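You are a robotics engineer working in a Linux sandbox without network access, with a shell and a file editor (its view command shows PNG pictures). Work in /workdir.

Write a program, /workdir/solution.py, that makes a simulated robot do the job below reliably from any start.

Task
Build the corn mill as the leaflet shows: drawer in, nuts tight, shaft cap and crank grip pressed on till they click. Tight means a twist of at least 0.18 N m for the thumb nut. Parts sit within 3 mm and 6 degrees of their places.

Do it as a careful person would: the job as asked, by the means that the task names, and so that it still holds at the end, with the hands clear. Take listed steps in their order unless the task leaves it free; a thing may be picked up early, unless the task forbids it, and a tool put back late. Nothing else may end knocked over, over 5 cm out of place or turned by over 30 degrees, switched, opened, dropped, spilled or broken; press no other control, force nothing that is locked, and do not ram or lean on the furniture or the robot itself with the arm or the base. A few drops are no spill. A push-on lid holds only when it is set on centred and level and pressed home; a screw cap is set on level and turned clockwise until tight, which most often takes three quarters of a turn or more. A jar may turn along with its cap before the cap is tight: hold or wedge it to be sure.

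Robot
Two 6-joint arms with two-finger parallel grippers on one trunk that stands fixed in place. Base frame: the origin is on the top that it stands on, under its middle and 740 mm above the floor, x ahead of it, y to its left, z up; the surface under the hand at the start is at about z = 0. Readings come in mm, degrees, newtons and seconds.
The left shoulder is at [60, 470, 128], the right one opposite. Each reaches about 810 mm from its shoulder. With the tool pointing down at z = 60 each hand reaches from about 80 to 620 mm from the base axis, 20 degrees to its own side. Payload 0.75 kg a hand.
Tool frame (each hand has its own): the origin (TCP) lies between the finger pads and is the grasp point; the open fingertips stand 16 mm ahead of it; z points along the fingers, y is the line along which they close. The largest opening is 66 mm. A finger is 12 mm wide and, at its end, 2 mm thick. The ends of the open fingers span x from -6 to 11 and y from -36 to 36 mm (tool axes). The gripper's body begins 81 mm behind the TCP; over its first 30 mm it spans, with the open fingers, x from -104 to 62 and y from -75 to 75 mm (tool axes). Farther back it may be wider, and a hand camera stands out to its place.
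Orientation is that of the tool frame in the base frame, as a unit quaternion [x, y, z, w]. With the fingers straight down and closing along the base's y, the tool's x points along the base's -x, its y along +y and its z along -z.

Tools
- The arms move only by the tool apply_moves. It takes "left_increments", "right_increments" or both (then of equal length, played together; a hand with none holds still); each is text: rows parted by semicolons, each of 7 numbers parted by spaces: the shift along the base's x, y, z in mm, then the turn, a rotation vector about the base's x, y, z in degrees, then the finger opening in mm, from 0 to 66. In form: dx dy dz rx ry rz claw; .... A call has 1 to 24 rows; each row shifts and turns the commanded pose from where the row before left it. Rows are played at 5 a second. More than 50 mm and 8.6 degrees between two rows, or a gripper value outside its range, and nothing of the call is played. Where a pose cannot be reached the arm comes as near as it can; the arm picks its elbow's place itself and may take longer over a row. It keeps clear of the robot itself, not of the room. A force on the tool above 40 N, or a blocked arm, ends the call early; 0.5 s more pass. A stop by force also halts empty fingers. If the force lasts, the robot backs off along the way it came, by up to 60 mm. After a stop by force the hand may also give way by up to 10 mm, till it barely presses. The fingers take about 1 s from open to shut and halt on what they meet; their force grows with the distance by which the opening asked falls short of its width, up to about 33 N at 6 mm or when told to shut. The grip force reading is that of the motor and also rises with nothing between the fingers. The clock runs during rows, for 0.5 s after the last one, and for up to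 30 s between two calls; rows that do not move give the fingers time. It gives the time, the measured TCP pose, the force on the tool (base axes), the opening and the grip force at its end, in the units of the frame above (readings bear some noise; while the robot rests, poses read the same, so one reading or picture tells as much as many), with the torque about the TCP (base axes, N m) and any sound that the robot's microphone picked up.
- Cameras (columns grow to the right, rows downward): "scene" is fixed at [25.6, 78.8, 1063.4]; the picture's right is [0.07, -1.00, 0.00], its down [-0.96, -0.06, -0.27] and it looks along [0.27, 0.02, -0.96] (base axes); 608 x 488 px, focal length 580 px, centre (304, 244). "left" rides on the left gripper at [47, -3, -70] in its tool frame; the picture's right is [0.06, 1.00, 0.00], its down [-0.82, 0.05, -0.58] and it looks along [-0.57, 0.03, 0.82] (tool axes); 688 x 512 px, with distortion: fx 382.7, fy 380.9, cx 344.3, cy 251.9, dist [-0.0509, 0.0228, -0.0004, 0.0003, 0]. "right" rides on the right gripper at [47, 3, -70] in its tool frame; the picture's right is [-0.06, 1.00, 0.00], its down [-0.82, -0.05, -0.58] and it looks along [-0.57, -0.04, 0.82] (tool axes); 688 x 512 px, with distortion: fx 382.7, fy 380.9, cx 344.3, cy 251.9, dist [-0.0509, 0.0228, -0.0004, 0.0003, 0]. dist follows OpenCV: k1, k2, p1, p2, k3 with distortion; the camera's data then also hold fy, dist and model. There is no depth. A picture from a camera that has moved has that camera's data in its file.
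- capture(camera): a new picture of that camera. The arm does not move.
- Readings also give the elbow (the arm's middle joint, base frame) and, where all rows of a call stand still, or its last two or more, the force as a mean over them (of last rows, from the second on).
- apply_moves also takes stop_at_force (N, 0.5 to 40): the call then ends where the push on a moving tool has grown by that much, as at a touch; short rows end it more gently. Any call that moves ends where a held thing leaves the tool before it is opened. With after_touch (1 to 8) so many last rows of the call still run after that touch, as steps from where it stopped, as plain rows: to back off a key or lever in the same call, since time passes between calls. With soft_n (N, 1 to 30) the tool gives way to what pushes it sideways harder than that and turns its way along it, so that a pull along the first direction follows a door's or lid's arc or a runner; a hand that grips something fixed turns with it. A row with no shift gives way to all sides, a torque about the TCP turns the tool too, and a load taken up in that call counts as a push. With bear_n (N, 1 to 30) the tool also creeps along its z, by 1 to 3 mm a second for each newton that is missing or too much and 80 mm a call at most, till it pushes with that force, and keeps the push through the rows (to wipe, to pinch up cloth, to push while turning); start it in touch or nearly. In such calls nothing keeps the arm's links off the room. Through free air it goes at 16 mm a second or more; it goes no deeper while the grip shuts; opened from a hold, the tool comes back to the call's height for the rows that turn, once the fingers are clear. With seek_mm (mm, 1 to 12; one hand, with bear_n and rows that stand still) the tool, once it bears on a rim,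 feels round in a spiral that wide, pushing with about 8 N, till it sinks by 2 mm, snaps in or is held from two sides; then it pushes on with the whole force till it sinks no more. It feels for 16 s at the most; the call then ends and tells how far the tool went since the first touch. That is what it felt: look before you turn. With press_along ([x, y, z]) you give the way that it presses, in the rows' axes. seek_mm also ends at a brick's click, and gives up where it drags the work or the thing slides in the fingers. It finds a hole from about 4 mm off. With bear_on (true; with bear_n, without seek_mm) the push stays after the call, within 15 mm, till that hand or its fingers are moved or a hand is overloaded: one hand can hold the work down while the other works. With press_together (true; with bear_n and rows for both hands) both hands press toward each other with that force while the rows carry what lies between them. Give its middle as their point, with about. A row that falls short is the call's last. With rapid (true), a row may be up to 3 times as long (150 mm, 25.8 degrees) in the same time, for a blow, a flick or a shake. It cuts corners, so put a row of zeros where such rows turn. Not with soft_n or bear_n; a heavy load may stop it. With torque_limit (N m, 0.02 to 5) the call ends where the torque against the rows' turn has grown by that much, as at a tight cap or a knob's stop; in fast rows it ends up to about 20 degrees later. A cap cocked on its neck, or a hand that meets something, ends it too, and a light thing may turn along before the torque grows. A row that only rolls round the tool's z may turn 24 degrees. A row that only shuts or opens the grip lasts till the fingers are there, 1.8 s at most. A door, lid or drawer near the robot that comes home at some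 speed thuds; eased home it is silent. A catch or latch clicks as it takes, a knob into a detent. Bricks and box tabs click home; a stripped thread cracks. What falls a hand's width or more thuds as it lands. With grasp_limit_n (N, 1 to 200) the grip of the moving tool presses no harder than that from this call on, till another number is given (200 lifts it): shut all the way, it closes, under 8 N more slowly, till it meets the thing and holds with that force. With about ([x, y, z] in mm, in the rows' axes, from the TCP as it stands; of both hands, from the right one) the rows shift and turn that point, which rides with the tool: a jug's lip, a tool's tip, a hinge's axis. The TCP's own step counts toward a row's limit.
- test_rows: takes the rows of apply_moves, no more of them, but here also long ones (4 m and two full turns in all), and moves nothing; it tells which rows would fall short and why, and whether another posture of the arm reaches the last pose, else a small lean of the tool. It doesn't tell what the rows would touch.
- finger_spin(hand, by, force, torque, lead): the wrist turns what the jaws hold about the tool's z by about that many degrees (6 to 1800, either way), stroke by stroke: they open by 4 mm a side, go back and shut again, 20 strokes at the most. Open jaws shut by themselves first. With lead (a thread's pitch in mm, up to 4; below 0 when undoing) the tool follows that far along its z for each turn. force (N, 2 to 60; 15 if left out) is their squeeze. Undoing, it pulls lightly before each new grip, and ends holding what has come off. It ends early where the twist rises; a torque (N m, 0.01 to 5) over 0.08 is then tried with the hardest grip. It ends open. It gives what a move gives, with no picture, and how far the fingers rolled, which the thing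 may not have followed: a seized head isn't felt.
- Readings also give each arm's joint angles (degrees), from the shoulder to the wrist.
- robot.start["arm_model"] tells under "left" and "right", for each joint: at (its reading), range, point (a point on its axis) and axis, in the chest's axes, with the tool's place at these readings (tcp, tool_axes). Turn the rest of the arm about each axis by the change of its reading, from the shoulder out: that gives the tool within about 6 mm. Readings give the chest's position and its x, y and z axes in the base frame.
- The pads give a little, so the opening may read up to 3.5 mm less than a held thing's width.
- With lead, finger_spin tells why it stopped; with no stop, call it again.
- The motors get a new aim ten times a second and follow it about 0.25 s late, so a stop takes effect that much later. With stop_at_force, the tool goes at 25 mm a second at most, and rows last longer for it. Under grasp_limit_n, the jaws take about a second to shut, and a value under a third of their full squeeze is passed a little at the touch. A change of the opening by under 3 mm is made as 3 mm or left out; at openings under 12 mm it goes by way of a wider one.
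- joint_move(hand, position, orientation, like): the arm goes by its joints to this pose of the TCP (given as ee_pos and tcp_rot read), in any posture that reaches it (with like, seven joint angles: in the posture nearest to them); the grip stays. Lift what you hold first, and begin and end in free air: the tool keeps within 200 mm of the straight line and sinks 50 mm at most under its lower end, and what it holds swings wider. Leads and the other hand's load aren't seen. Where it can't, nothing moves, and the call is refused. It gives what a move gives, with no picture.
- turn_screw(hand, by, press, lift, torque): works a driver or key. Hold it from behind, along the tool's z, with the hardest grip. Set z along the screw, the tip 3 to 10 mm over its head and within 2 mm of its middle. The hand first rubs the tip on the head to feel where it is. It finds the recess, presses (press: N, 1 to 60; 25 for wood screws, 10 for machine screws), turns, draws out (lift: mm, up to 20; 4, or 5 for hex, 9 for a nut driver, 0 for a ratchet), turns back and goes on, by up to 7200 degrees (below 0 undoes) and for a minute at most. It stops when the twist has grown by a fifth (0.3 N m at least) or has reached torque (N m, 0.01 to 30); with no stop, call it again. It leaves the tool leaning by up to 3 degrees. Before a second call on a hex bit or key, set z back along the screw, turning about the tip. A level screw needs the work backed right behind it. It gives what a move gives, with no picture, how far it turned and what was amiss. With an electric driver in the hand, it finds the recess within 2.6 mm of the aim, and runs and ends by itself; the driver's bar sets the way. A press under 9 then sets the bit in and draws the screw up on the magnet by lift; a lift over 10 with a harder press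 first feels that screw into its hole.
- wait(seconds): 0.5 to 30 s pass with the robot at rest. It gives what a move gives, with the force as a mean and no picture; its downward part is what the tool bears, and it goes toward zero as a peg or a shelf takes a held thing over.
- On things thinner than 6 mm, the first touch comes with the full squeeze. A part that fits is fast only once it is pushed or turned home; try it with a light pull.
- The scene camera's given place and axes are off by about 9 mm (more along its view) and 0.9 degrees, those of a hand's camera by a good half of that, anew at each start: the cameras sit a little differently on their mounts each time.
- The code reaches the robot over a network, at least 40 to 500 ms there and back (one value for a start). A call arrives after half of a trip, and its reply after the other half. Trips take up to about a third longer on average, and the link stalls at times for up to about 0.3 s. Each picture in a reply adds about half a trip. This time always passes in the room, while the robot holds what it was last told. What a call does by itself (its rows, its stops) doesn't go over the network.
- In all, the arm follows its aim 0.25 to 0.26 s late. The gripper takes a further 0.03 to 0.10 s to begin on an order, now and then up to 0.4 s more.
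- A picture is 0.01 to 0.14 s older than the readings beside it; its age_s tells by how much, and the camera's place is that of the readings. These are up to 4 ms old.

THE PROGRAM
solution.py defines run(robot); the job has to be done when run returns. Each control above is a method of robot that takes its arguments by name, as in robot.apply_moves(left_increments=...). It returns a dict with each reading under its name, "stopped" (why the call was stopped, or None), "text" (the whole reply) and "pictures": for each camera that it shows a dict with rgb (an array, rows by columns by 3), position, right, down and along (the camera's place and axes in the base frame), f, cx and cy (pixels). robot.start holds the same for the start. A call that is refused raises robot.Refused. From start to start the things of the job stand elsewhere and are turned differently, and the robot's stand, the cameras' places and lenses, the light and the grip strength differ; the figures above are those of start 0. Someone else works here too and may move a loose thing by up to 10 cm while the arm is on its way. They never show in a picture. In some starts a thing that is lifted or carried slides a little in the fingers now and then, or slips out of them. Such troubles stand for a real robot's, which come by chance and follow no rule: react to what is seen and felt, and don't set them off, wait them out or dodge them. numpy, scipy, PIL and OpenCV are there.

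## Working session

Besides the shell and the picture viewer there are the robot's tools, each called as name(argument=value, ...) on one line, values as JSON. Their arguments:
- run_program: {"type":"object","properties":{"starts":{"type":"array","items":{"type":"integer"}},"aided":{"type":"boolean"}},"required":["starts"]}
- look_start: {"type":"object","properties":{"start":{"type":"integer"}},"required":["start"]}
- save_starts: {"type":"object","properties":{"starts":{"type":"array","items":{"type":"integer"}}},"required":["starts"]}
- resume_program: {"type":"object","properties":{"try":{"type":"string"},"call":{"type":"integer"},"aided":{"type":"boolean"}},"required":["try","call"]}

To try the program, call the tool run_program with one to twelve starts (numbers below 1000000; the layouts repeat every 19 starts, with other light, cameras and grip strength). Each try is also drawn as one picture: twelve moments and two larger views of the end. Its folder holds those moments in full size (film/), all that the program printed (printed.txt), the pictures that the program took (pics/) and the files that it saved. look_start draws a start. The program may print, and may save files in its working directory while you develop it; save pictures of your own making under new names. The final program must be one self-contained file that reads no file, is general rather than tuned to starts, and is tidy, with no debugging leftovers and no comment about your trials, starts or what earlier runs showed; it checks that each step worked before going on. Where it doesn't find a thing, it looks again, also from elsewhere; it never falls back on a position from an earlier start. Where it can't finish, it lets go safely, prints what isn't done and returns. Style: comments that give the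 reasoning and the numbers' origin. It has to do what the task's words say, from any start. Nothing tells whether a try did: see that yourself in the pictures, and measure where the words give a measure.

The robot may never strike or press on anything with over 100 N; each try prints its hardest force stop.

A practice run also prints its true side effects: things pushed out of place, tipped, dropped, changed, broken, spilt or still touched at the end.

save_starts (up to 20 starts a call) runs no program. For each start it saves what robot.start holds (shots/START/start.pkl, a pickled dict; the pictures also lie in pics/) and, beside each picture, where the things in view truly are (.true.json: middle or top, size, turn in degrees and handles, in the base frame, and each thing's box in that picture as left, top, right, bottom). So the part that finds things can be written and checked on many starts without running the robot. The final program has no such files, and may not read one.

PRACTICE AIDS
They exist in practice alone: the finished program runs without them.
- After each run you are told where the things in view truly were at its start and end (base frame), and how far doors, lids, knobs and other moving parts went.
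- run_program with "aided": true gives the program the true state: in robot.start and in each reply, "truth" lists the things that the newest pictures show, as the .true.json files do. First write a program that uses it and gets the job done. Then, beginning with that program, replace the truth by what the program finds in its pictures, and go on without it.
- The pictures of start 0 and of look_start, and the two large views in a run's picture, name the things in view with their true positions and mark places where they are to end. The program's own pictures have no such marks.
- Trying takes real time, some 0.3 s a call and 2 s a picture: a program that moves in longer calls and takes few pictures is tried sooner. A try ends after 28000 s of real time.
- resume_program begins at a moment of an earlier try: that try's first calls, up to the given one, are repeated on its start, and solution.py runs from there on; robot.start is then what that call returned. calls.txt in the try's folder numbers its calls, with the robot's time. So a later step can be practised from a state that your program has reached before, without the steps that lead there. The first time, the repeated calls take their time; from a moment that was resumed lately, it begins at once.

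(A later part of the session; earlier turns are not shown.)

View /tmp/a.png

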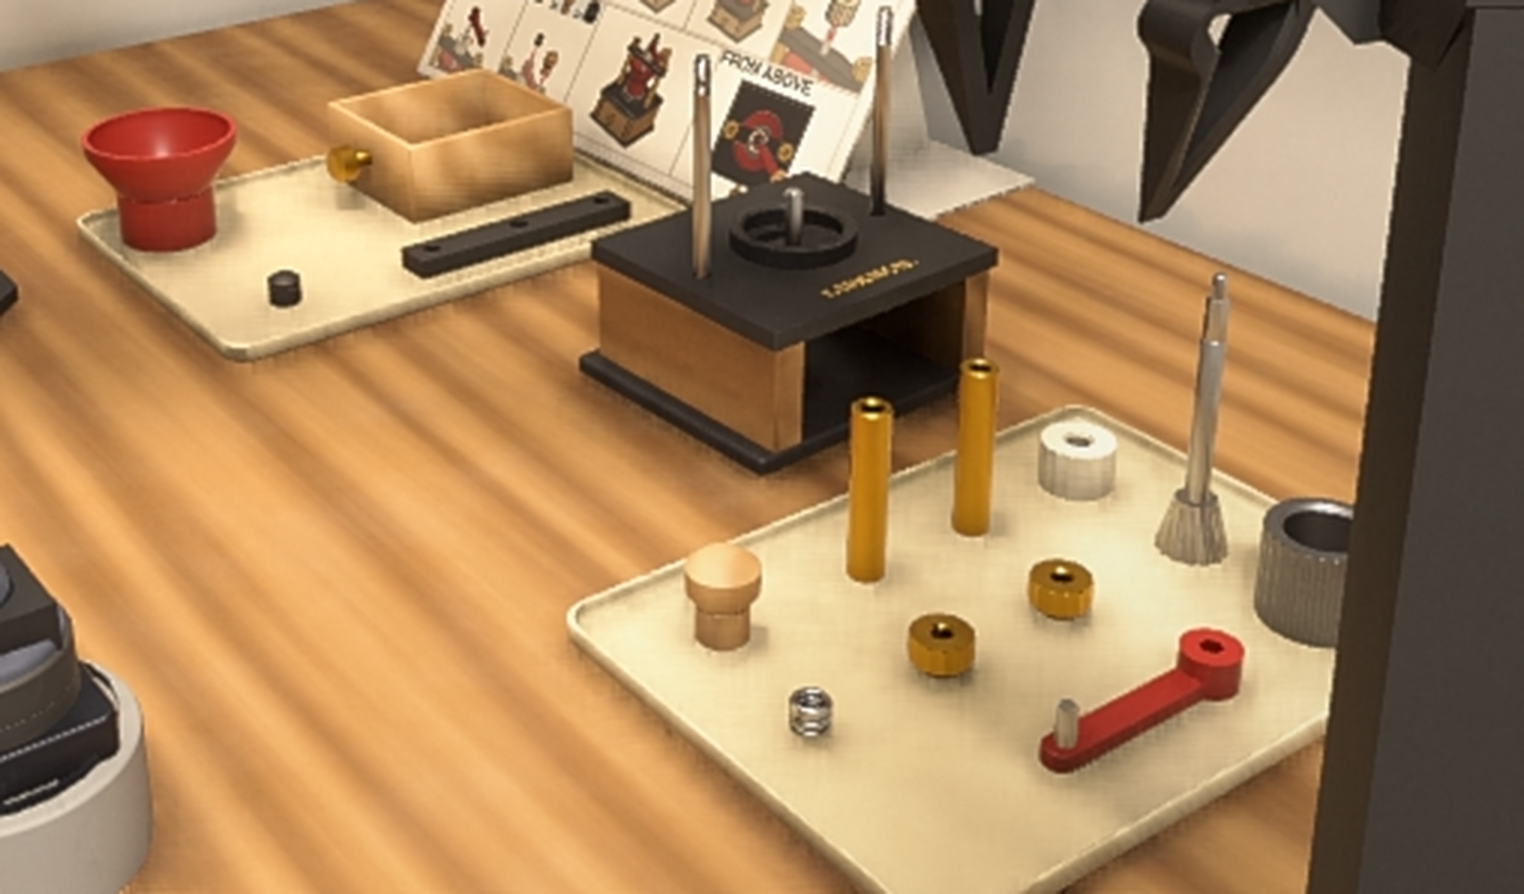

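```bash
cd /workdir; cat > /tmp/c.py <<'E'
import pickle,numpy as np
d=pickle.load(open('shots/0/start.pkl','rb'))
c=d['pictures']['scene']
def ray(u,v): return c['along']+c['right']*(u-c['cx'])/c['f']+c['down']*(v-c['cy'])/c['f']
for uv in [(70,154),(283,166)]:
    r=ray(*uv); print(c['position']+r*(-c['position'][2]/r[2]))
for z in (200,250,280):
  for uv in [(23,-5),(288,16)]:
    r=ray(*uv); print(z,c['position']+r*((z-c['position'][2])/r[2]))
E
python3 /tmp/c.py
cat > solution.py <<'E'
import numpy as np, os, time
from scipy.spatial.transform import Rotation as R
from PIL import Image
def run(robot):
    print(os.getcwd(), os.listdir('.'), os.path.exists('/workdir/shots'))
    st=robot.start
    p=np.array(st['left_ee_pos']); r=R.from_quat(st['left_tcp_rot'])
    def go(pt,rt):
        nonlocal p,r
        d=np.array(pt)-p; rv=(rt*r.inv()).as_rotvec(degrees=True)
        n=int(max(1,np.ceil(np.linalg.norm(d)/30),np.ceil(np.linalg.norm(rv)/6)))
        row=' '.join(f'{x:.3f}' for x in list(d/n)+list(rv/n)+[66])
        o=robot.apply_moves(left_increments=';'.join([row]*n))
        print(o['text'], list(o['pictures']))
        p=np.array(pt,float); r=rt
        return o
    down=R.from_quat([0,1,0,0])
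    rt=R.from_euler('y',-25,degrees=True)*down
    go([330,340,300],rt)
    for z,x in [(290,500),(210,460),(150,420)]:
        for y in (470,340,210):
            go([x,y,z],rt)
            o=robot.capture(camera='left')
E
```

```text
[480.23640912 575.51420542   0.        ]
[482.24142687 150.31367093   0.        ]
200 [690.37081996 617.63629584 200.        ]
200 [677.8072536  149.35354811 200.        ]
250 [651.87355218 586.43197016 250.        ]
250 [640.03754932 145.26775079 250.        ]
280 [628.77519152 567.70937475 280.        ]
280 [617.37572674 142.8162724  280.        ]
```

run_program(starts=[0])

```text
start 0: the program ran to its end; ended at 20 s after 19 calls; force stops 0; side effects: none; picture: runs/003_start0/film.png
truly, at the start (base frame, mm): mill body middle [337.0, 115.0, 92.0], turned 178.0 degrees; meal drawer middle [379.0, 380.0, 29.0], turned -90.0 degrees; burr spring middle [219.0, -166.0, 11.0], turned -85.0 degrees; burr shaft middle [428.0, -148.0, 67.0], turned -85.0 degrees; ring burr middle [434.0, -210.0, 24.0], turned -85.0 degrees; hopper middle [230.0, 366.0, 36.0], turned 150.0 degrees; brass pillar middle [298.0, -94.0, 43.0], turned -85.0 degrees; brass pillar middle [358.0, -89.0, 43.0], turned -85.0 degrees; mill bridge middle [370.0, 270.0, 10.0], turned -90.0 degrees; shaft collar middle [423.0, -84.0, 15.0], turned -85.0 degrees; crank middle [327.0, -223.0, 16.0], turned -85.0 degrees; thumb nut middle [284.0, -161.0, 12.0], turned -85.0 degrees; thumb nut middle [349.0, -155.0, 12.0], turned -85.0 degrees; crank grip middle [224.0, -101.0, 23.0], turned -85.0 degrees; shaft cap middle [225.0, 280.0, 13.0], turned -90.0 degrees; mill burr tray middle [329.0, -157.0, 10.0], turned -85.0 degrees
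truly, at the end (base frame, mm): mill body middle [337.0, 115.0, 92.0], turned 178.0 degrees; meal drawer middle [379.0, 380.0, 29.0], turned -90.0 degrees; burr spring middle [219.0, -166.0, 11.0], turned -85.0 degrees; burr shaft middle [428.0, -148.0, 67.0], turned -85.0 degrees; ring burr middle [434.0, -210.0, 24.0], turned -85.0 degrees; hopper middle [230.0, 366.0, 36.0], turned 150.0 degrees; brass pillar middle [298.0, -94.0, 43.0], turned -85.0 degrees; brass pillar middle [358.0, -89.0, 43.0], turned -85.0 degrees; mill bridge middle [370.0, 270.0, 10.0], turned -90.0 degrees; shaft collar middle [423.0, -84.0, 15.0], turned -85.0 degrees; crank middle [327.0, -223.0, 16.0], turned -85.0 degrees; thumb nut middle [284.0, -161.0, 12.0], turned -85.0 degrees; thumb nut middle [349.0, -155.0, 12.0], turned -85.0 degrees; crank grip middle [224.0, -101.0, 23.0], turned -85.0 degrees; shaft cap middle [225.0, 280.0, 13.0], turned -90.0 degrees; mill drawer tray middle [320.0, 340.0, 6.0], turned -90.0 degrees
.6]
right_elbow: [122.0, -418.0, 422.9]
left joints allow a turn about the tool's z of: [210.0, -130.0]
chest position: [-0.1, -0.2, 128.0]
chest axes: [[1.0, 0.0, 0.0], [0.0, 1.0, 0.0], [0.0, 0.0, 1.0]] []
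time_s: 16.4
left_ee_pos: [417.5, 472.1, 150.6]
left_tcp_rot: [0.001, 0.978, -0.007, 0.21]
left_force: [9.3, 0.2, 1.0]
left_wrist_torque: [0.06, 0.33, -0.03]
left_grip_width: 66.0
left_gripper_force: 0.2
left_joint angles: [-1.0, -12.4, 0.0, 122.1, 1.6, 46.3, -2.0]
left_elbow: [54.0, 469.9, 434.1]
right_ee_pos: [349.5, -228.6, 246.4]
right_tcp_rot: [-0.003, 1.0, -0.004, -0.004]
right_force: [1.4, 0.4, 0.7]
right_wrist_torque: [0.01, 0.11, 0.05]
right_grip_width: 66.0
right_gripper_force: 0.0
right_joint angles: [39.9, 4.0, 0.0, 81.6, 0.0, 95.1, 39.6]
right_elbow: [122.0, -418.0, 422.9]
left joints allow a turn about the tool's z of: [170.0, -170.0]
chest position: [-0.1, -0.2, 128.0]
chest axes: [[1.0, 0.0, 0.0], [0.0, 1.0, 0.0], [0.0, 0.0, 1.0]] []
time_s: 18.0
left_ee_pos: [414.9, 342.0, 150.1]
left_tcp_rot: [0.001, 0.977, -0.006, 0.214]
left_force: [-6.4, 3.5, -3.3]
left_wrist_torque: [-0.25, -0.21, -0.06]
left_grip_width: 66.0
left_gripper_force: 0.0
left_joint angles: [24.8, -8.0, 0.0, 117.9, -12.7, 47.9, 31.3]
left_elbow: [75.0, 463.0, 433.0]
right_ee_pos: [349.5, -228.6, 246.4]
right_tcp_rot: [-0.003, 1.0, -0.004, -0.004]
right_force: [0.5, 1.1, 0.6]
right_wrist_torque: [0.01, 0.12, 0.01]
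right_grip_width: 66.0
right_gripper_force: 0.1
right_joint angles: [39.9, 4.0, 0.0, 81.6, 0.0, 95.1, 39.6]
right_elbow: [122.0, -418.0, 422.9]
left joints allow a turn about the tool's z of: [200.0, -140.0]
chest position: [-0.1, -0.2, 128.0]
chest axes: [[1.0, 0.0, 0.0], [0.0, 1.0, 0.0], [0.0, 0.0, 1.0]] []
time_s: 19.7
left_ee_pos: [415.6, 213.2, 149.2]
left_tcp_rot: [0.002, 0.977, -0.004, 0.215]
left_force: [-7.4, 6.6, -2.5]
left_wrist_torque: [-0.29, -0.13, -0.12]
left_grip_width: 66.0
left_gripper_force: 0.1
left_joint angles: [43.2, 5.3, 0.0, 102.3, -19.9, 55.2, 51.8]
left_elbow: [122.9, 411.0, 420.9]
right_ee_pos: [349.5, -228.6, 246.4]
right_tcp_rot: [-0.003, 1.0, -0.004, -0.004]
right_force: [1.0, 0.9, 0.9]
right_wrist_torque: [-0.02, 0.08, 0.0]
right_grip_width: 66.0
right_gripper_force: 0.0
right_joint angles: [39.9, 4.0, 0.0, 81.6, -0.1, 95.1, 39.6]
right_elbow: [122.0, -418.0, 422.9]
left joints allow a turn about the tool's z of: [220.0, -120.0]
chest position: [-0.1, -0.2, 128.0]
chest axes: [[1.0, 0.0, 0.0], [0.0, 1.0, 0.0], [0.0, 0.0, 1.0]] []
```

```bash
cd /workdir; ls -R runs/003_start0 | head -60; head -c 2500 runs/003_start0/printed.txt; cat runs/003_start0/calls.txt | cut -c1-200 | head
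```

```text
runs/003_start0:
calls.txt
film
film.png
pics
printed.txt
solution.py

runs/003_start0/film:
00_0s.png
01_0s.png
02_6s.png
03_6s.png
04_6s.png
05_12s.png
06_12s.png
07_18s.png
08_18s.png
09_18s.png
10_20s.png
11_20s.png

runs/003_start0/pics:
000_left.json
000_left.png
000_right.json
000_right.png
000_scene.json
000_scene.png
003_left.json
003_left.png
006_left.json
006_left.png
008_left.json
008_left.png
010_left.json
010_left.png
013_left.json
013_left.png
015_left.json
015_left.png
017_left.json
017_left.png
020_left.json
020_left.png
022_left.json
022_left.png
/workdir/runs/003_start0 ['.link', 'solution.py', 'printed.txt', 'pics'] True
time_s: 2.4
left_ee_pos: [331.0, 341.3, 300.8]
left_tcp_rot: [0.001, 0.977, -0.002, 0.212]
left_force: [5.9, -3.9, 6.5]
left_wrist_torque: [0.24, 0.21, 0.07]
left_grip_width: 66.0
left_gripper_force: 0.0
left_joint angles: [34.2, -23.9, 0.0, 103.1, -13.5, 80.3, 33.9]
left_elbow: [4.0, 508.0, 425.9]
right_ee_pos: [349.6, -228.6, 246.8]
right_tcp_rot: [-0.003, 1.0, -0.004, -0.004]
right_force: [3.4, 0.7, 2.3]
right_wrist_torque: [-0.09, 0.23, 0.02]
right_grip_width: 66.0
right_gripper_force: 0.2
right_joint angles: [39.8, 4.1, 0.0, 81.5, 0.0, 95.2, 39.5]
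right_elbow: [122.0, -418.0, 422.9]
left joints allow a turn about the tool's z of: [200.0, -140.0]
chest position: [-0.1, -0.2, 128.0]
chest axes: [[1.0, 0.0, 0.0], [0.0, 1.0, 0.0], [0.0, 0.0, 1.0]] []
time_s: 4.5
left_ee_pos: [497.0, 470.1, 290.1]
left_tcp_rot: [0.0, 0.977, -0.006, 0.213]
left_force: [-9.1, -0.9, -6.8]
left_wrist_torque: [0.1, -0.36, 0.01]
left_grip_width: 66.0
left_gripper_force: 0.0
left_joint angles: [-0.4, -0.5, 0.0, 82.2, 0.9, 73.7, -0.4]
left_elbow: [117.0, 470.1, 429.0]
right_ee_pos: [349.6, -228.6, 246.7]
right_tcp_rot: [-0.003, 1.0, -0.004, -0.004]
right_force: [2.2, 1.3, 1.8]
right_wrist_torque: [-0.06, 0.19, 0.05]
right_grip_width: 66.0
right_gripper_force: 0.0
right_joint angles: [39.9, 4.0, 0.0, 81.5, 0.0, 95.2, 39.6]
right_elbow: [122.0, -418.0, 422.9]
left joints allow a turn about the tool's z of: [170.0, -170.0]
chest position: [-0.1, -0.2, 128.0]
chest axes: [[1.0, 0.0, 0.0], [0.0, 1.0, 0.0], [0.0, 0.0, 1.0]] []
time_s: 6.2
left_ee_pos: [497.7, 340.4, 289.5]
left_tcp_rot: [0.003, 0.977, -0.007, 0.213]
left_force: [-9.2, 3.9, -6.8]
left_wrist_torque: [-0.24, -0.25, -0.08]
left_grip_width: 66.0
left_gripper_force: 0.1
left_joint angles: [19.7, 4.0, 0.0, 76.8, -7.5, 75.8, 19.6]
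left_elbow: [136.0, 442.9, 423.1]
right_ee_pos: [349.6, -228.6, 246.6]
right_tcp_rot: [-0.003, 1.0, -0.004, -0.004]
right_force: [2.7, 1.5, 2.5]
right_wrist_torque: [-0.08, 0.2, 0.02]
right_grip_width: 66.0
right_gripper_force: 0.1
right_joint angles: [39.9, 4.0, 0.0, 81.5, 0.0, 95.2, 39.6]
right_elbow: [122.0, -418.0, 422.9]
left joints allow a turn about the tool's z of: [190.0, -150.0]
chest position: [-0.1, -0.2, 128.0]
chest axes: [[1.0, 0.0, 0.0], [0.0, 1.0, 0.0], [0.0, 0.0, 1.0]] []
time_s: 7.9
left_ee_pos: [497.5, 209.8, 291.1]
left_tcp_rot: [0.004, 0.977, -0.004, 0.214]
left_force: [-10.8, 7.5, -7.7]
left_wrist_torq1 2.4 s apply_moves
2 4.5 s apply_moves
3 4.6 s capture
4 6.2 s apply_moves
5 6.3 s capture
6 7.9 s apply_moves
7 8.0 s capture
8 10.6 s apply_moves
9 10.6 s capture
10 12.2 s apply_moves
```

```bash
cd /workdir; python3 -c "
from PIL import Image
import glob
fs=sorted(glob.glob('runs/003_start0/pics/0*_left.png'))[1:]
W=Image.new('RGB',(688*3,512*3))
for j,f in enumerate(fs): W.paste(Image.open(f).rotate(180),((j%3)*688,(j//3)*512))
W.save('/tmp/a.png')"
```

```text
(no output)
```

View /tmp/a.png

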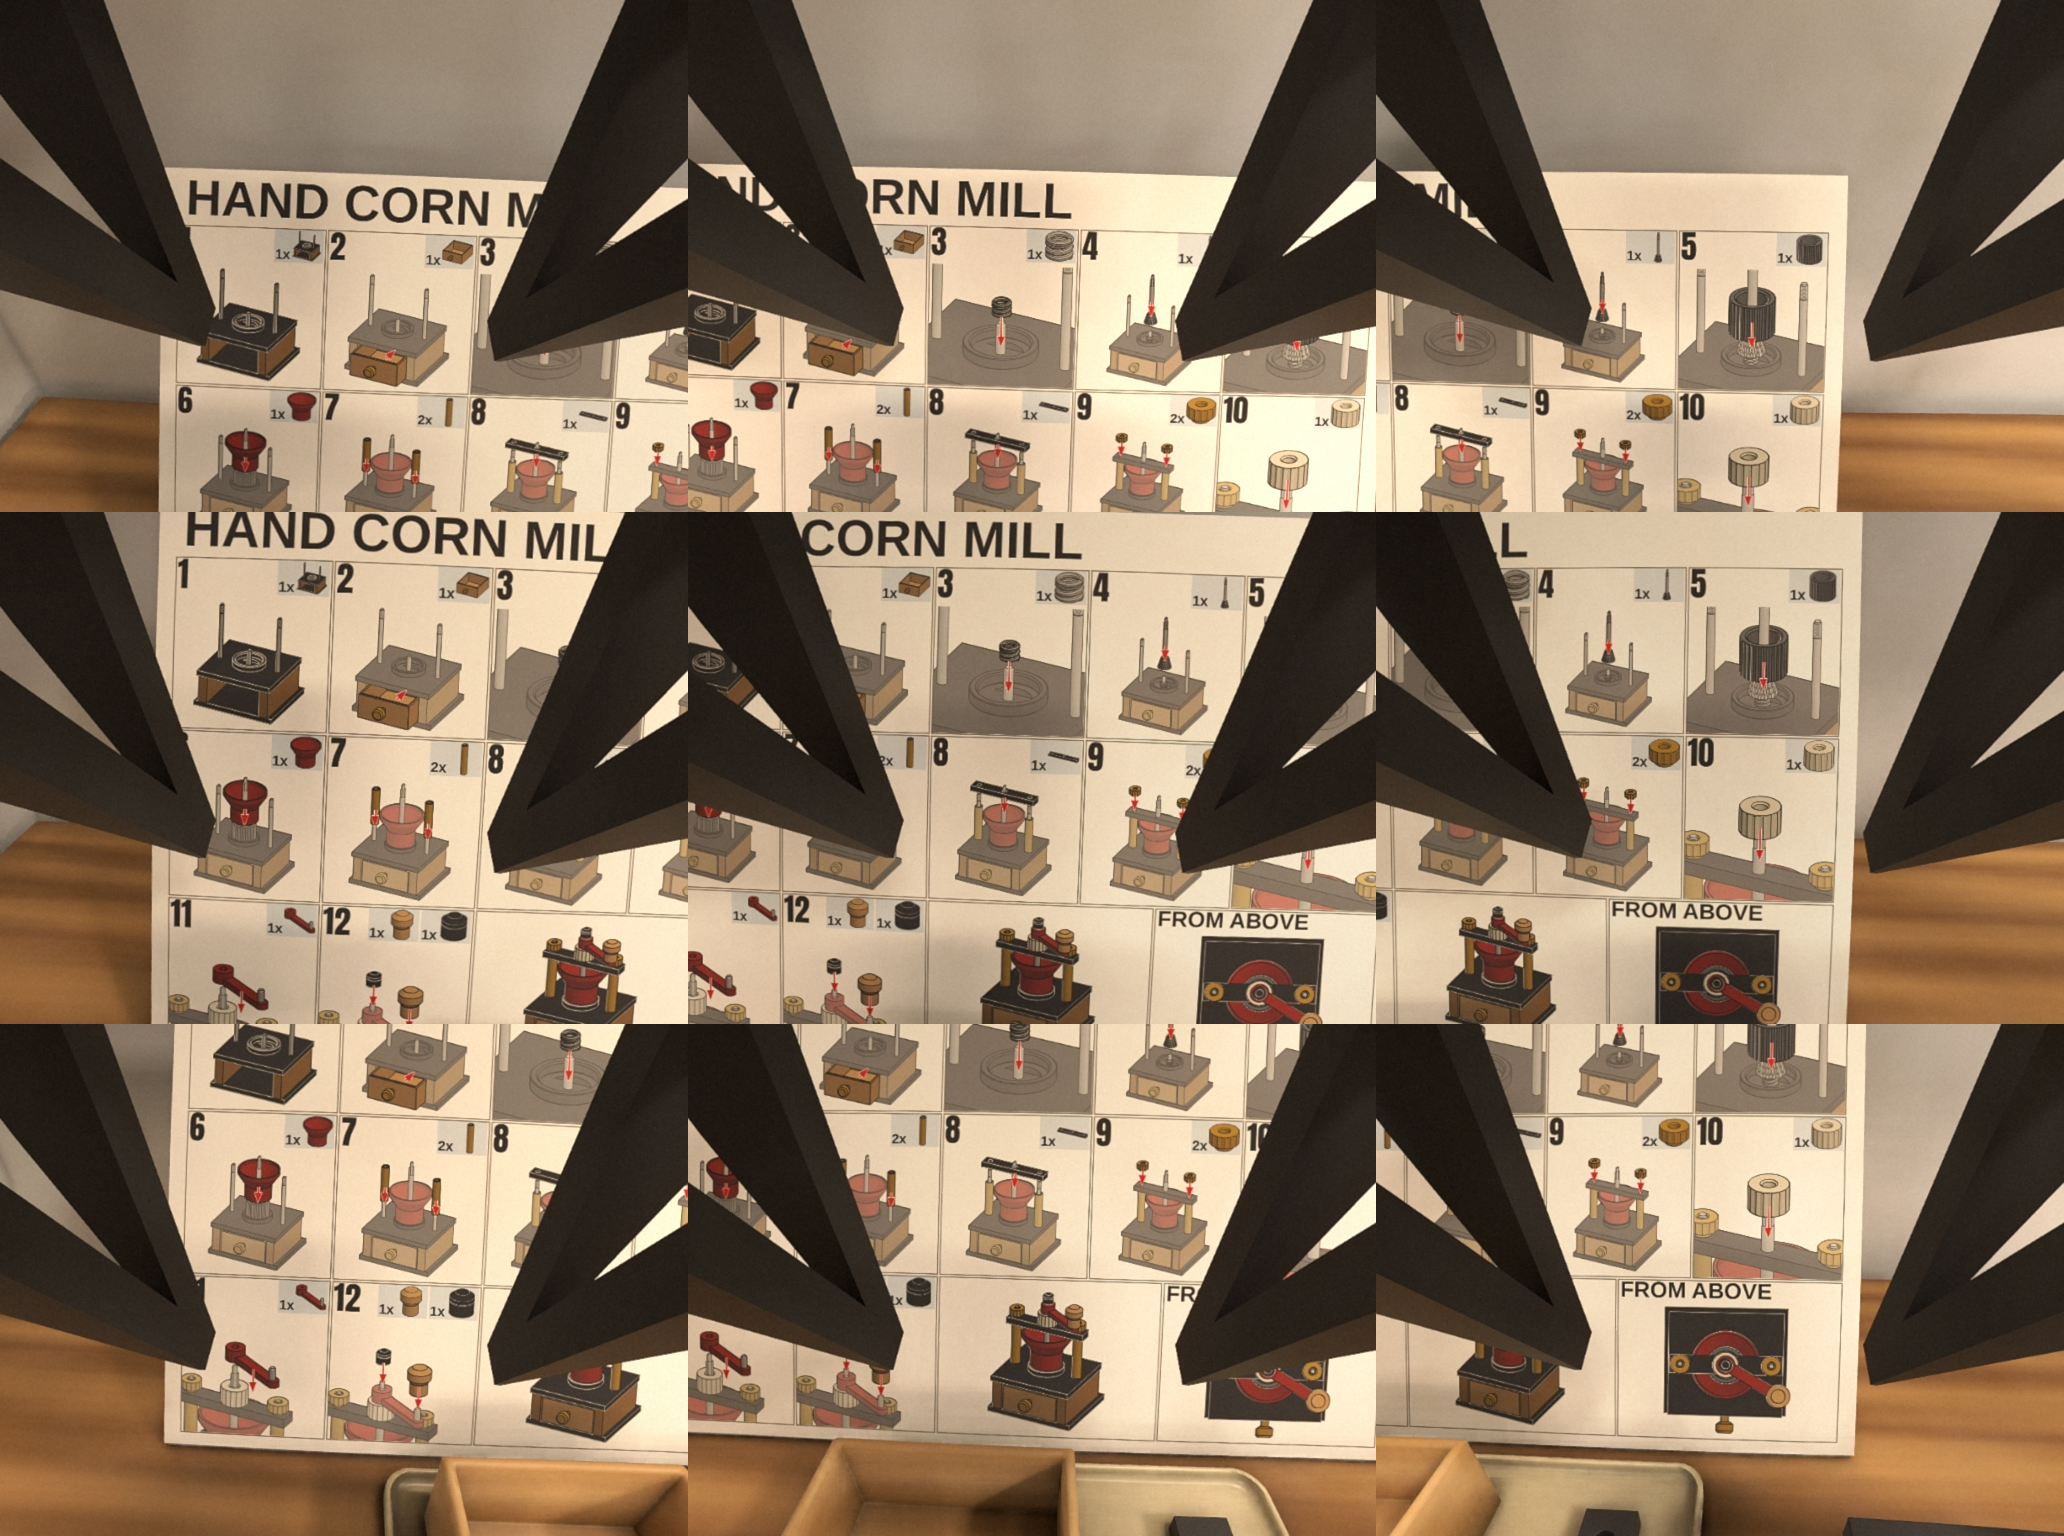

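```bash
cd /workdir; python3 -c "
from PIL import Image
im=Image.open('/tmp/a.png')
W=Image.new('RGB',(1800,1200))
W.paste(im.crop((1610,1270,1850,1450)).resize((800,600),Image.LANCZOS),(0,0))
W.paste(im.crop((930,1270,1170,1450)).resize((800,600),Image.LANCZOS),(800,0))
W.paste(im.crop((170,1275,490,1445)).resize((1130,600),Image.LANCZOS),(0,600))
W.paste(im.crop((1675,565,1845,735)).resize((600,600),Image.LANCZOS),(1150,600))
W.save('/tmp/b.png')"
```

```text
(no output)
```

View /tmp/b.png

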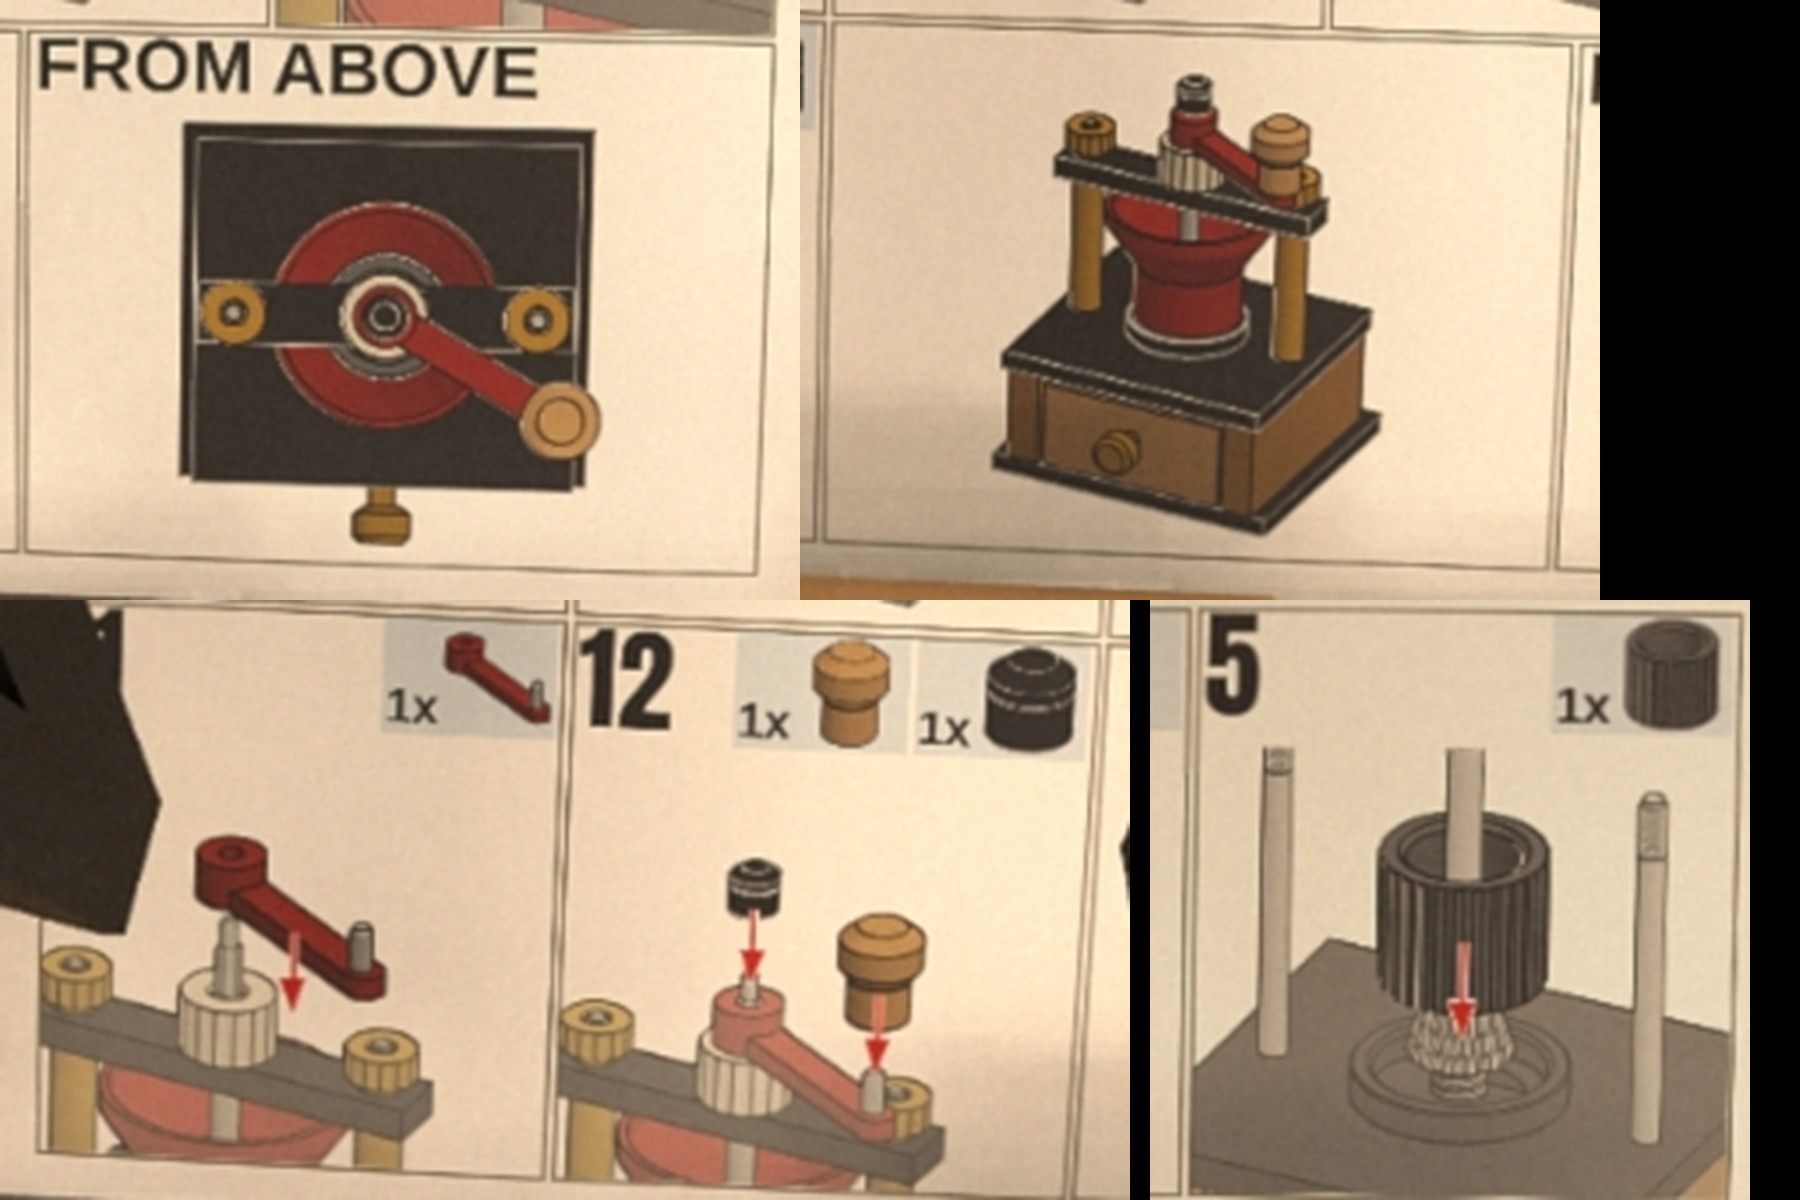

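```bash
cd /workdir
cat runs/003_start0/solution.py | head -5; ls -la runs/003_start0/.link 2>/dev/null; python3 -c "
import pickle
d=pickle.load(open('shots/0/start.pkl','rb')); print(d.keys())"
```

```text
import numpy as np, os, time
from scipy.spatial.transform import Rotation as R
from PIL import Image
def run(robot):
    print(os.getcwd(), os.listdir('.'), os.path.exists('/workdir/shots'))
dict_keys(['stopped', 'text', 'time_s', 'left_ee_pos', 'left_tcp_rot', 'left_force', 'left_wrist_torque', 'left_grip_width', 'left_gripper_force', 'left_joint angles', 'left_elbow', 'right_ee_pos', 'right_tcp_rot', 'right_force', 'right_wrist_torque', 'right_grip_width', 'right_gripper_force', 'right_joint angles', 'right_elbow', 'chest position', 'chest axes', 'pictures', 'arm_model'])
```

```bash
mkdir -p /workdir/dev; cd /workdir; cat > dev/h.py <<'E'
import numpy as np, os, pickle, json
from scipy.spatial.transform import Rotation as R
DOWN=R.from_quat([0,1,0,0])
SH={'left':np.array([60,470.]),'right':np.array([60,-470.])}
def rot(yaw,tilt=0,roll=0):
    return R.from_euler('z',yaw,degrees=True)*R.from_euler('y',-tilt,degrees=True)*R.from_euler('x',roll,degrees=True)*DOWN
class Log:
    def __init__(s,robot):
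        s.r=robot; s.L=[('start',{},robot.start)]; s.start=robot.start; s.Refused=robot.Refused
    def __getattr__(s,n):
        def f(**k):
            o=getattr(s.r,n)(**k); s.L.append((n,k,o)); return o
        return f
    def save(s): pickle.dump(s.L,open('log.pkl','wb'))
class Arm:
    def __init__(s,robot,h):
        s.rb=robot; s.h=h; st=robot.start
        s.p=np.array(st[h+'_ee_pos'],float); s.r=R.from_quat(st[h+'_tcp_rot']); s.g=66; s.o=st
    def go(s,p=None,r=None,g=None,step=30,rest=0,**kw):
        p=s.p if p is None else np.array(p,float); r=s.r if r is None else r
        if g is not None: s.g=g
        d=p-s.p; rv=(r*s.r.inv()).as_rotvec(degrees=True)
        n=int(max(1,np.ceil(np.linalg.norm(d)/step),np.ceil(np.linalg.norm(rv)/7)))
        rows=[' '.join(f'{x:.3f}' for x in list(d/n)+list(rv/n)+[s.g])]*n+[f'0 0 0 0 0 0 {s.g}']*rest
        while rows:
            s.o=s.rb.apply_moves(**{s.h+'_increments':';'.join(rows[:24])},**kw); rows=rows[24:]
            if s.o['stopped']: print('STOP',s.o['stopped']); break
        s.p=p; s.r=r
        return s.o
    def pos(s): return np.array(s.o[s.h+'_ee_pos'])
    def rep(s,t=''):
        o=s.o; e=(R.from_quat(o[s.h+'_tcp_rot'])*s.r.inv()).as_rotvec(degrees=True)
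        print(t,o['time_s'],'pos',s.pos(),'err',np.round(s.pos()-s.p,1),np.round(e,1),'F',o[s.h+'_force'],'g',o[s.h+'_grip_width'],o[s.h+'_gripper_force'],o[s.h+'_joint angles'])
    def cap(s): return s.rb.capture(camera=s.h)
def truth(o): 
    return o.get('truth')
E
cat > solution.py <<'E'
import sys; sys.path.insert(0,'/workdir/dev')
from h import *
def run(robot):
    rb=Log(robot)
    print(str(robot.start['truth'])[:600])
    A=Arm(rb,'right'); B=Arm(rb,'left')
    B.go([300,300,300],rot(0))
    A.go([370,-130,200],rot(0)); A.rep()
    o=A.cap(); print(o['text']); print(o.keys())
    for ax in range(3):
        for sg in (1,-1):
            for i in range(8):
                d=np.zeros(3); d[ax]=sg
                A.go(A.p+d); A.rep(f'{ax}{sg:+}')
                if i%4==3: A.cap()
    rb.save()
E
```

```text
(no output)
```

run_program(starts=[3], aided=true)

```text
start 3: the program ran to its end; ended at 47 s after 63 calls; force stops 0; side effects: none; picture: runs/004_start3/film.png
truly, at the start (base frame, mm): mill body middle [364.0, 113.0, 92.0], turned -31.0 degrees; meal drawer middle [429.0, 430.0, 29.0], turned -90.0 degrees; burr spring middle [260.0, -130.0, 11.0], turned -90.0 degrees; burr shaft middle [470.0, -130.0, 67.0], turned -90.0 degrees; ring burr middle [470.0, -192.0, 24.0], turned -90.0 degrees; hopper middle [253.0, 457.0, 36.0], turned 120.0 degrees; brass pillar middle [345.0, -65.0, 43.0], turned -90.0 degrees; brass pillar middle [405.0, -65.0, 43.0], turned -90.0 degrees; mill bridge middle [420.0, 320.0, 10.0], turned -90.0 degrees; shaft collar middle [470.0, -65.0, 15.0], turned -90.0 degrees; crank middle [363.0, -196.0, 16.0], turned -90.0 degrees; thumb nut middle [325.0, -130.0, 12.0], turned -90.0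 degrees; thumb nut middle [390.0, -130.0, 12.0], turned -90.0 degrees; crank grip middle [270.0, -65.0, 23.0], turned -90.0 degrees; shaft cap middle [275.0, 330.0, 13.0], turned -90.0 degrees; mill burr tray middle [370.0, -130.0, 10.0], turned -90.0 degrees
truly, at the end (base frame, mm): mill body middle [364.0, 113.0, 92.0], turned -31.0 degrees; meal drawer middle [429.0, 430.0, 29.0], turned -90.0 degrees; burr spring middle [260.0, -130.0, 11.0], turned -90.0 degrees; burr shaft middle [470.0, -130.0, 67.0], turned -90.0 degrees; ring burr middle [470.0, -192.0, 24.0], turned -90.0 degrees; hopper middle [253.0, 457.0, 36.0], turned 120.0 degrees; brass pillar middle [345.0, -65.0, 43.0], turned -90.0 degrees; brass pillar middle [405.0, -65.0, 43.0], turned -90.0 degrees; mill bridge middle [420.0, 320.0, 10.0], turned -90.0 degrees; shaft collar middle [470.0, -65.0, 15.0], turned -90.0 degrees; crank middle [363.0, -196.0, 16.0], turned -90.0 degrees; thumb nut middle [325.0, -130.0, 12.0], turned -90.0 degrees; thumb nut middle [390.0, -130.0, 12.0], turned -90.0 degrees; crank grip middle [270.0, -65.0, 23.0], turned -90.0 degrees; shaft cap middle [275.0, 330.0, 13.0], turned -90.0 degrees; mill burr tray middle [370.0, -130.0, 10.0], turned -90.0 degrees
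0, 67.7, 0.1, 92.0, 47.9]
1-1 32.7 pos [ 368.8 -128.8  193.9] err [-1.2  1.2 -6.1] [-0.5  0.5  0. ] F [10.9, 12.2, 5.5] g 65.9 0.0 [47.8, 20.9, 0.0, 67.8, 0.1, 92.0, 47.8]
2+1 33.8 pos [ 369.5 -129.4  193.9] err [-0.5  0.6 -7.1] [-0.5  0.5 -0.1] F [9.1, 11.4, 3.5] g 65.9 0.1 [47.7, 20.9, 0.0, 67.8, 0.1, 92.0, 47.7]
2+1 34.7 pos [ 369.8 -129.8  194. ] err [-0.2  0.2 -8. ] [-0.5  0.5 -0.1] F [5.7, 7.2, -1.2] g 65.9 0.1 [47.6, 20.9, 0.0, 67.9, 0.1, 92.0, 47.7]
2+1 35.5 pos [ 369.4 -130.4  194.1] err [-0.6 -0.4 -8.9] [-0.5  0.6 -0.1] F [3.0, 4.3, -3.1] g 65.9 0.1 [47.6, 20.9, 0.0, 67.9, 0.1, 92.1, 47.7]
2+1 36.4 pos [ 368.9 -131.   194.4] err [-1.1 -1.  -9.6] [-0.7  0.7 -0.1] F [-1.9, -1.5, -6.5] g 65.9 0.0 [47.6, 20.8, 0.0, 67.8, 0.1, 92.4, 47.7]
2+1 37.4 pos [ 368.9 -130.9  195.7] err [-1.1 -0.9 -9.3] [-0.7  0.7 -0.1] F [-1.8, -2.4, -6.7] g 65.9 0.0 [47.6, 20.8, 0.0, 67.7, 0.1, 92.5, 47.7]
2+1 38.3 pos [ 368.7 -130.9  196.7] err [-1.3 -0.9 -9.3] [-0.7  0.7 -0.1] F [-2.4, -1.7, -6.8] g 65.9 0.0 [47.6, 20.8, 0.0, 67.5, 0.1, 92.7, 47.7]
2+1 39.2 pos [ 368.5 -131.2  197.1] err [-1.5 -1.2 -9.9] [-0.7  0.8 -0.1] F [-0.3, 0.1, -5.7] g 65.9 0.0 [47.6, 20.8, 0.0, 67.4, 0.1, 92.9, 47.7]
2+1 40.0 pos [ 368.6 -131.1  198.7] err [-1.4 -1.1 -9.3] [-0.7  0.7 -0.1] F [-2.6, -1.5, -6.5] g 65.9 0.0 [47.6, 20.8, 0.0, 67.1, 0.1, 93.1, 47.7]
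2-1 41.0 pos [ 368.7 -131.1  199.1] err [-1.3 -1.1 -7.9] [-0.6  0.7 -0.1] F [-2.1, -0.5, -5.1] g 65.9 0.1 [47.6, 20.8, 0.0, 67.0, 0.1, 93.2, 47.7]
2-1 41.9 pos [ 368.9 -130.9  199.4] err [-1.1 -0.9 -6.6] [-0.6  0.6 -0.1] F [3.7, 5.2, 1.4] g 65.9 0.1 [47.6, 20.7, 0.0, 67.0, 0.1, 93.1, 47.7]
2-1 42.7 pos [ 369.2 -130.5  199.5] err [-0.8 -0.5 -5.5] [-0.5  0.6 -0.1] F [6.0, 6.4, 2.9] g 65.9 0.1 [47.6, 20.7, 0.0, 67.0, 0.1, 93.0, 47.7]
2-1 43.6 pos [ 369.6 -130.2  199.3] err [-0.4 -0.2 -4.7] [-0.3  0.3 -0.1] F [9.2, 10.0, 5.5] g 65.9 0.1 [47.6, 20.7, 0.0, 67.1, 0.1, 92.7, 47.7]
2-1 44.7 pos [ 369.6 -130.2  199.3] err [-0.4 -0.2 -3.7] [-0.3  0.3 -0.1] F [6.3, 7.2, 3.6] g 65.9 0.1 [47.6, 20.7, 0.0, 67.1, 0.1, 92.7, 47.7]
2-1 45.5 pos [ 370.  -130.1  198.2] err [ 0.  -0.1 -3.8] [-0.3  0.3 -0.1] F [9.7, 10.2, 5.3] g 65.9 0.1 [47.6, 20.7, 0.0, 67.3, 0.1, 92.5, 47.7]
2-1 46.4 pos [ 369.4 -130.5  195.6] err [-0.6 -0.5 -5.4] [-0.5  0.3 -0.1] F [10.7, 11.9, 5.0] g 65.9 0.1 [47.6, 20.7, 0.0, 67.9, 0.1, 92.1, 47.7]
2-1 47.2 pos [ 369.6 -130.3  195.6] err [-0.4 -0.3 -4.4] [-0.3  0.3 -0.1] F [9.0, 9.7, 5.2] g 65.9 0.1 [47.6, 20.6, 0.0, 67.9, 0.1, 91.9, 47.7]
```

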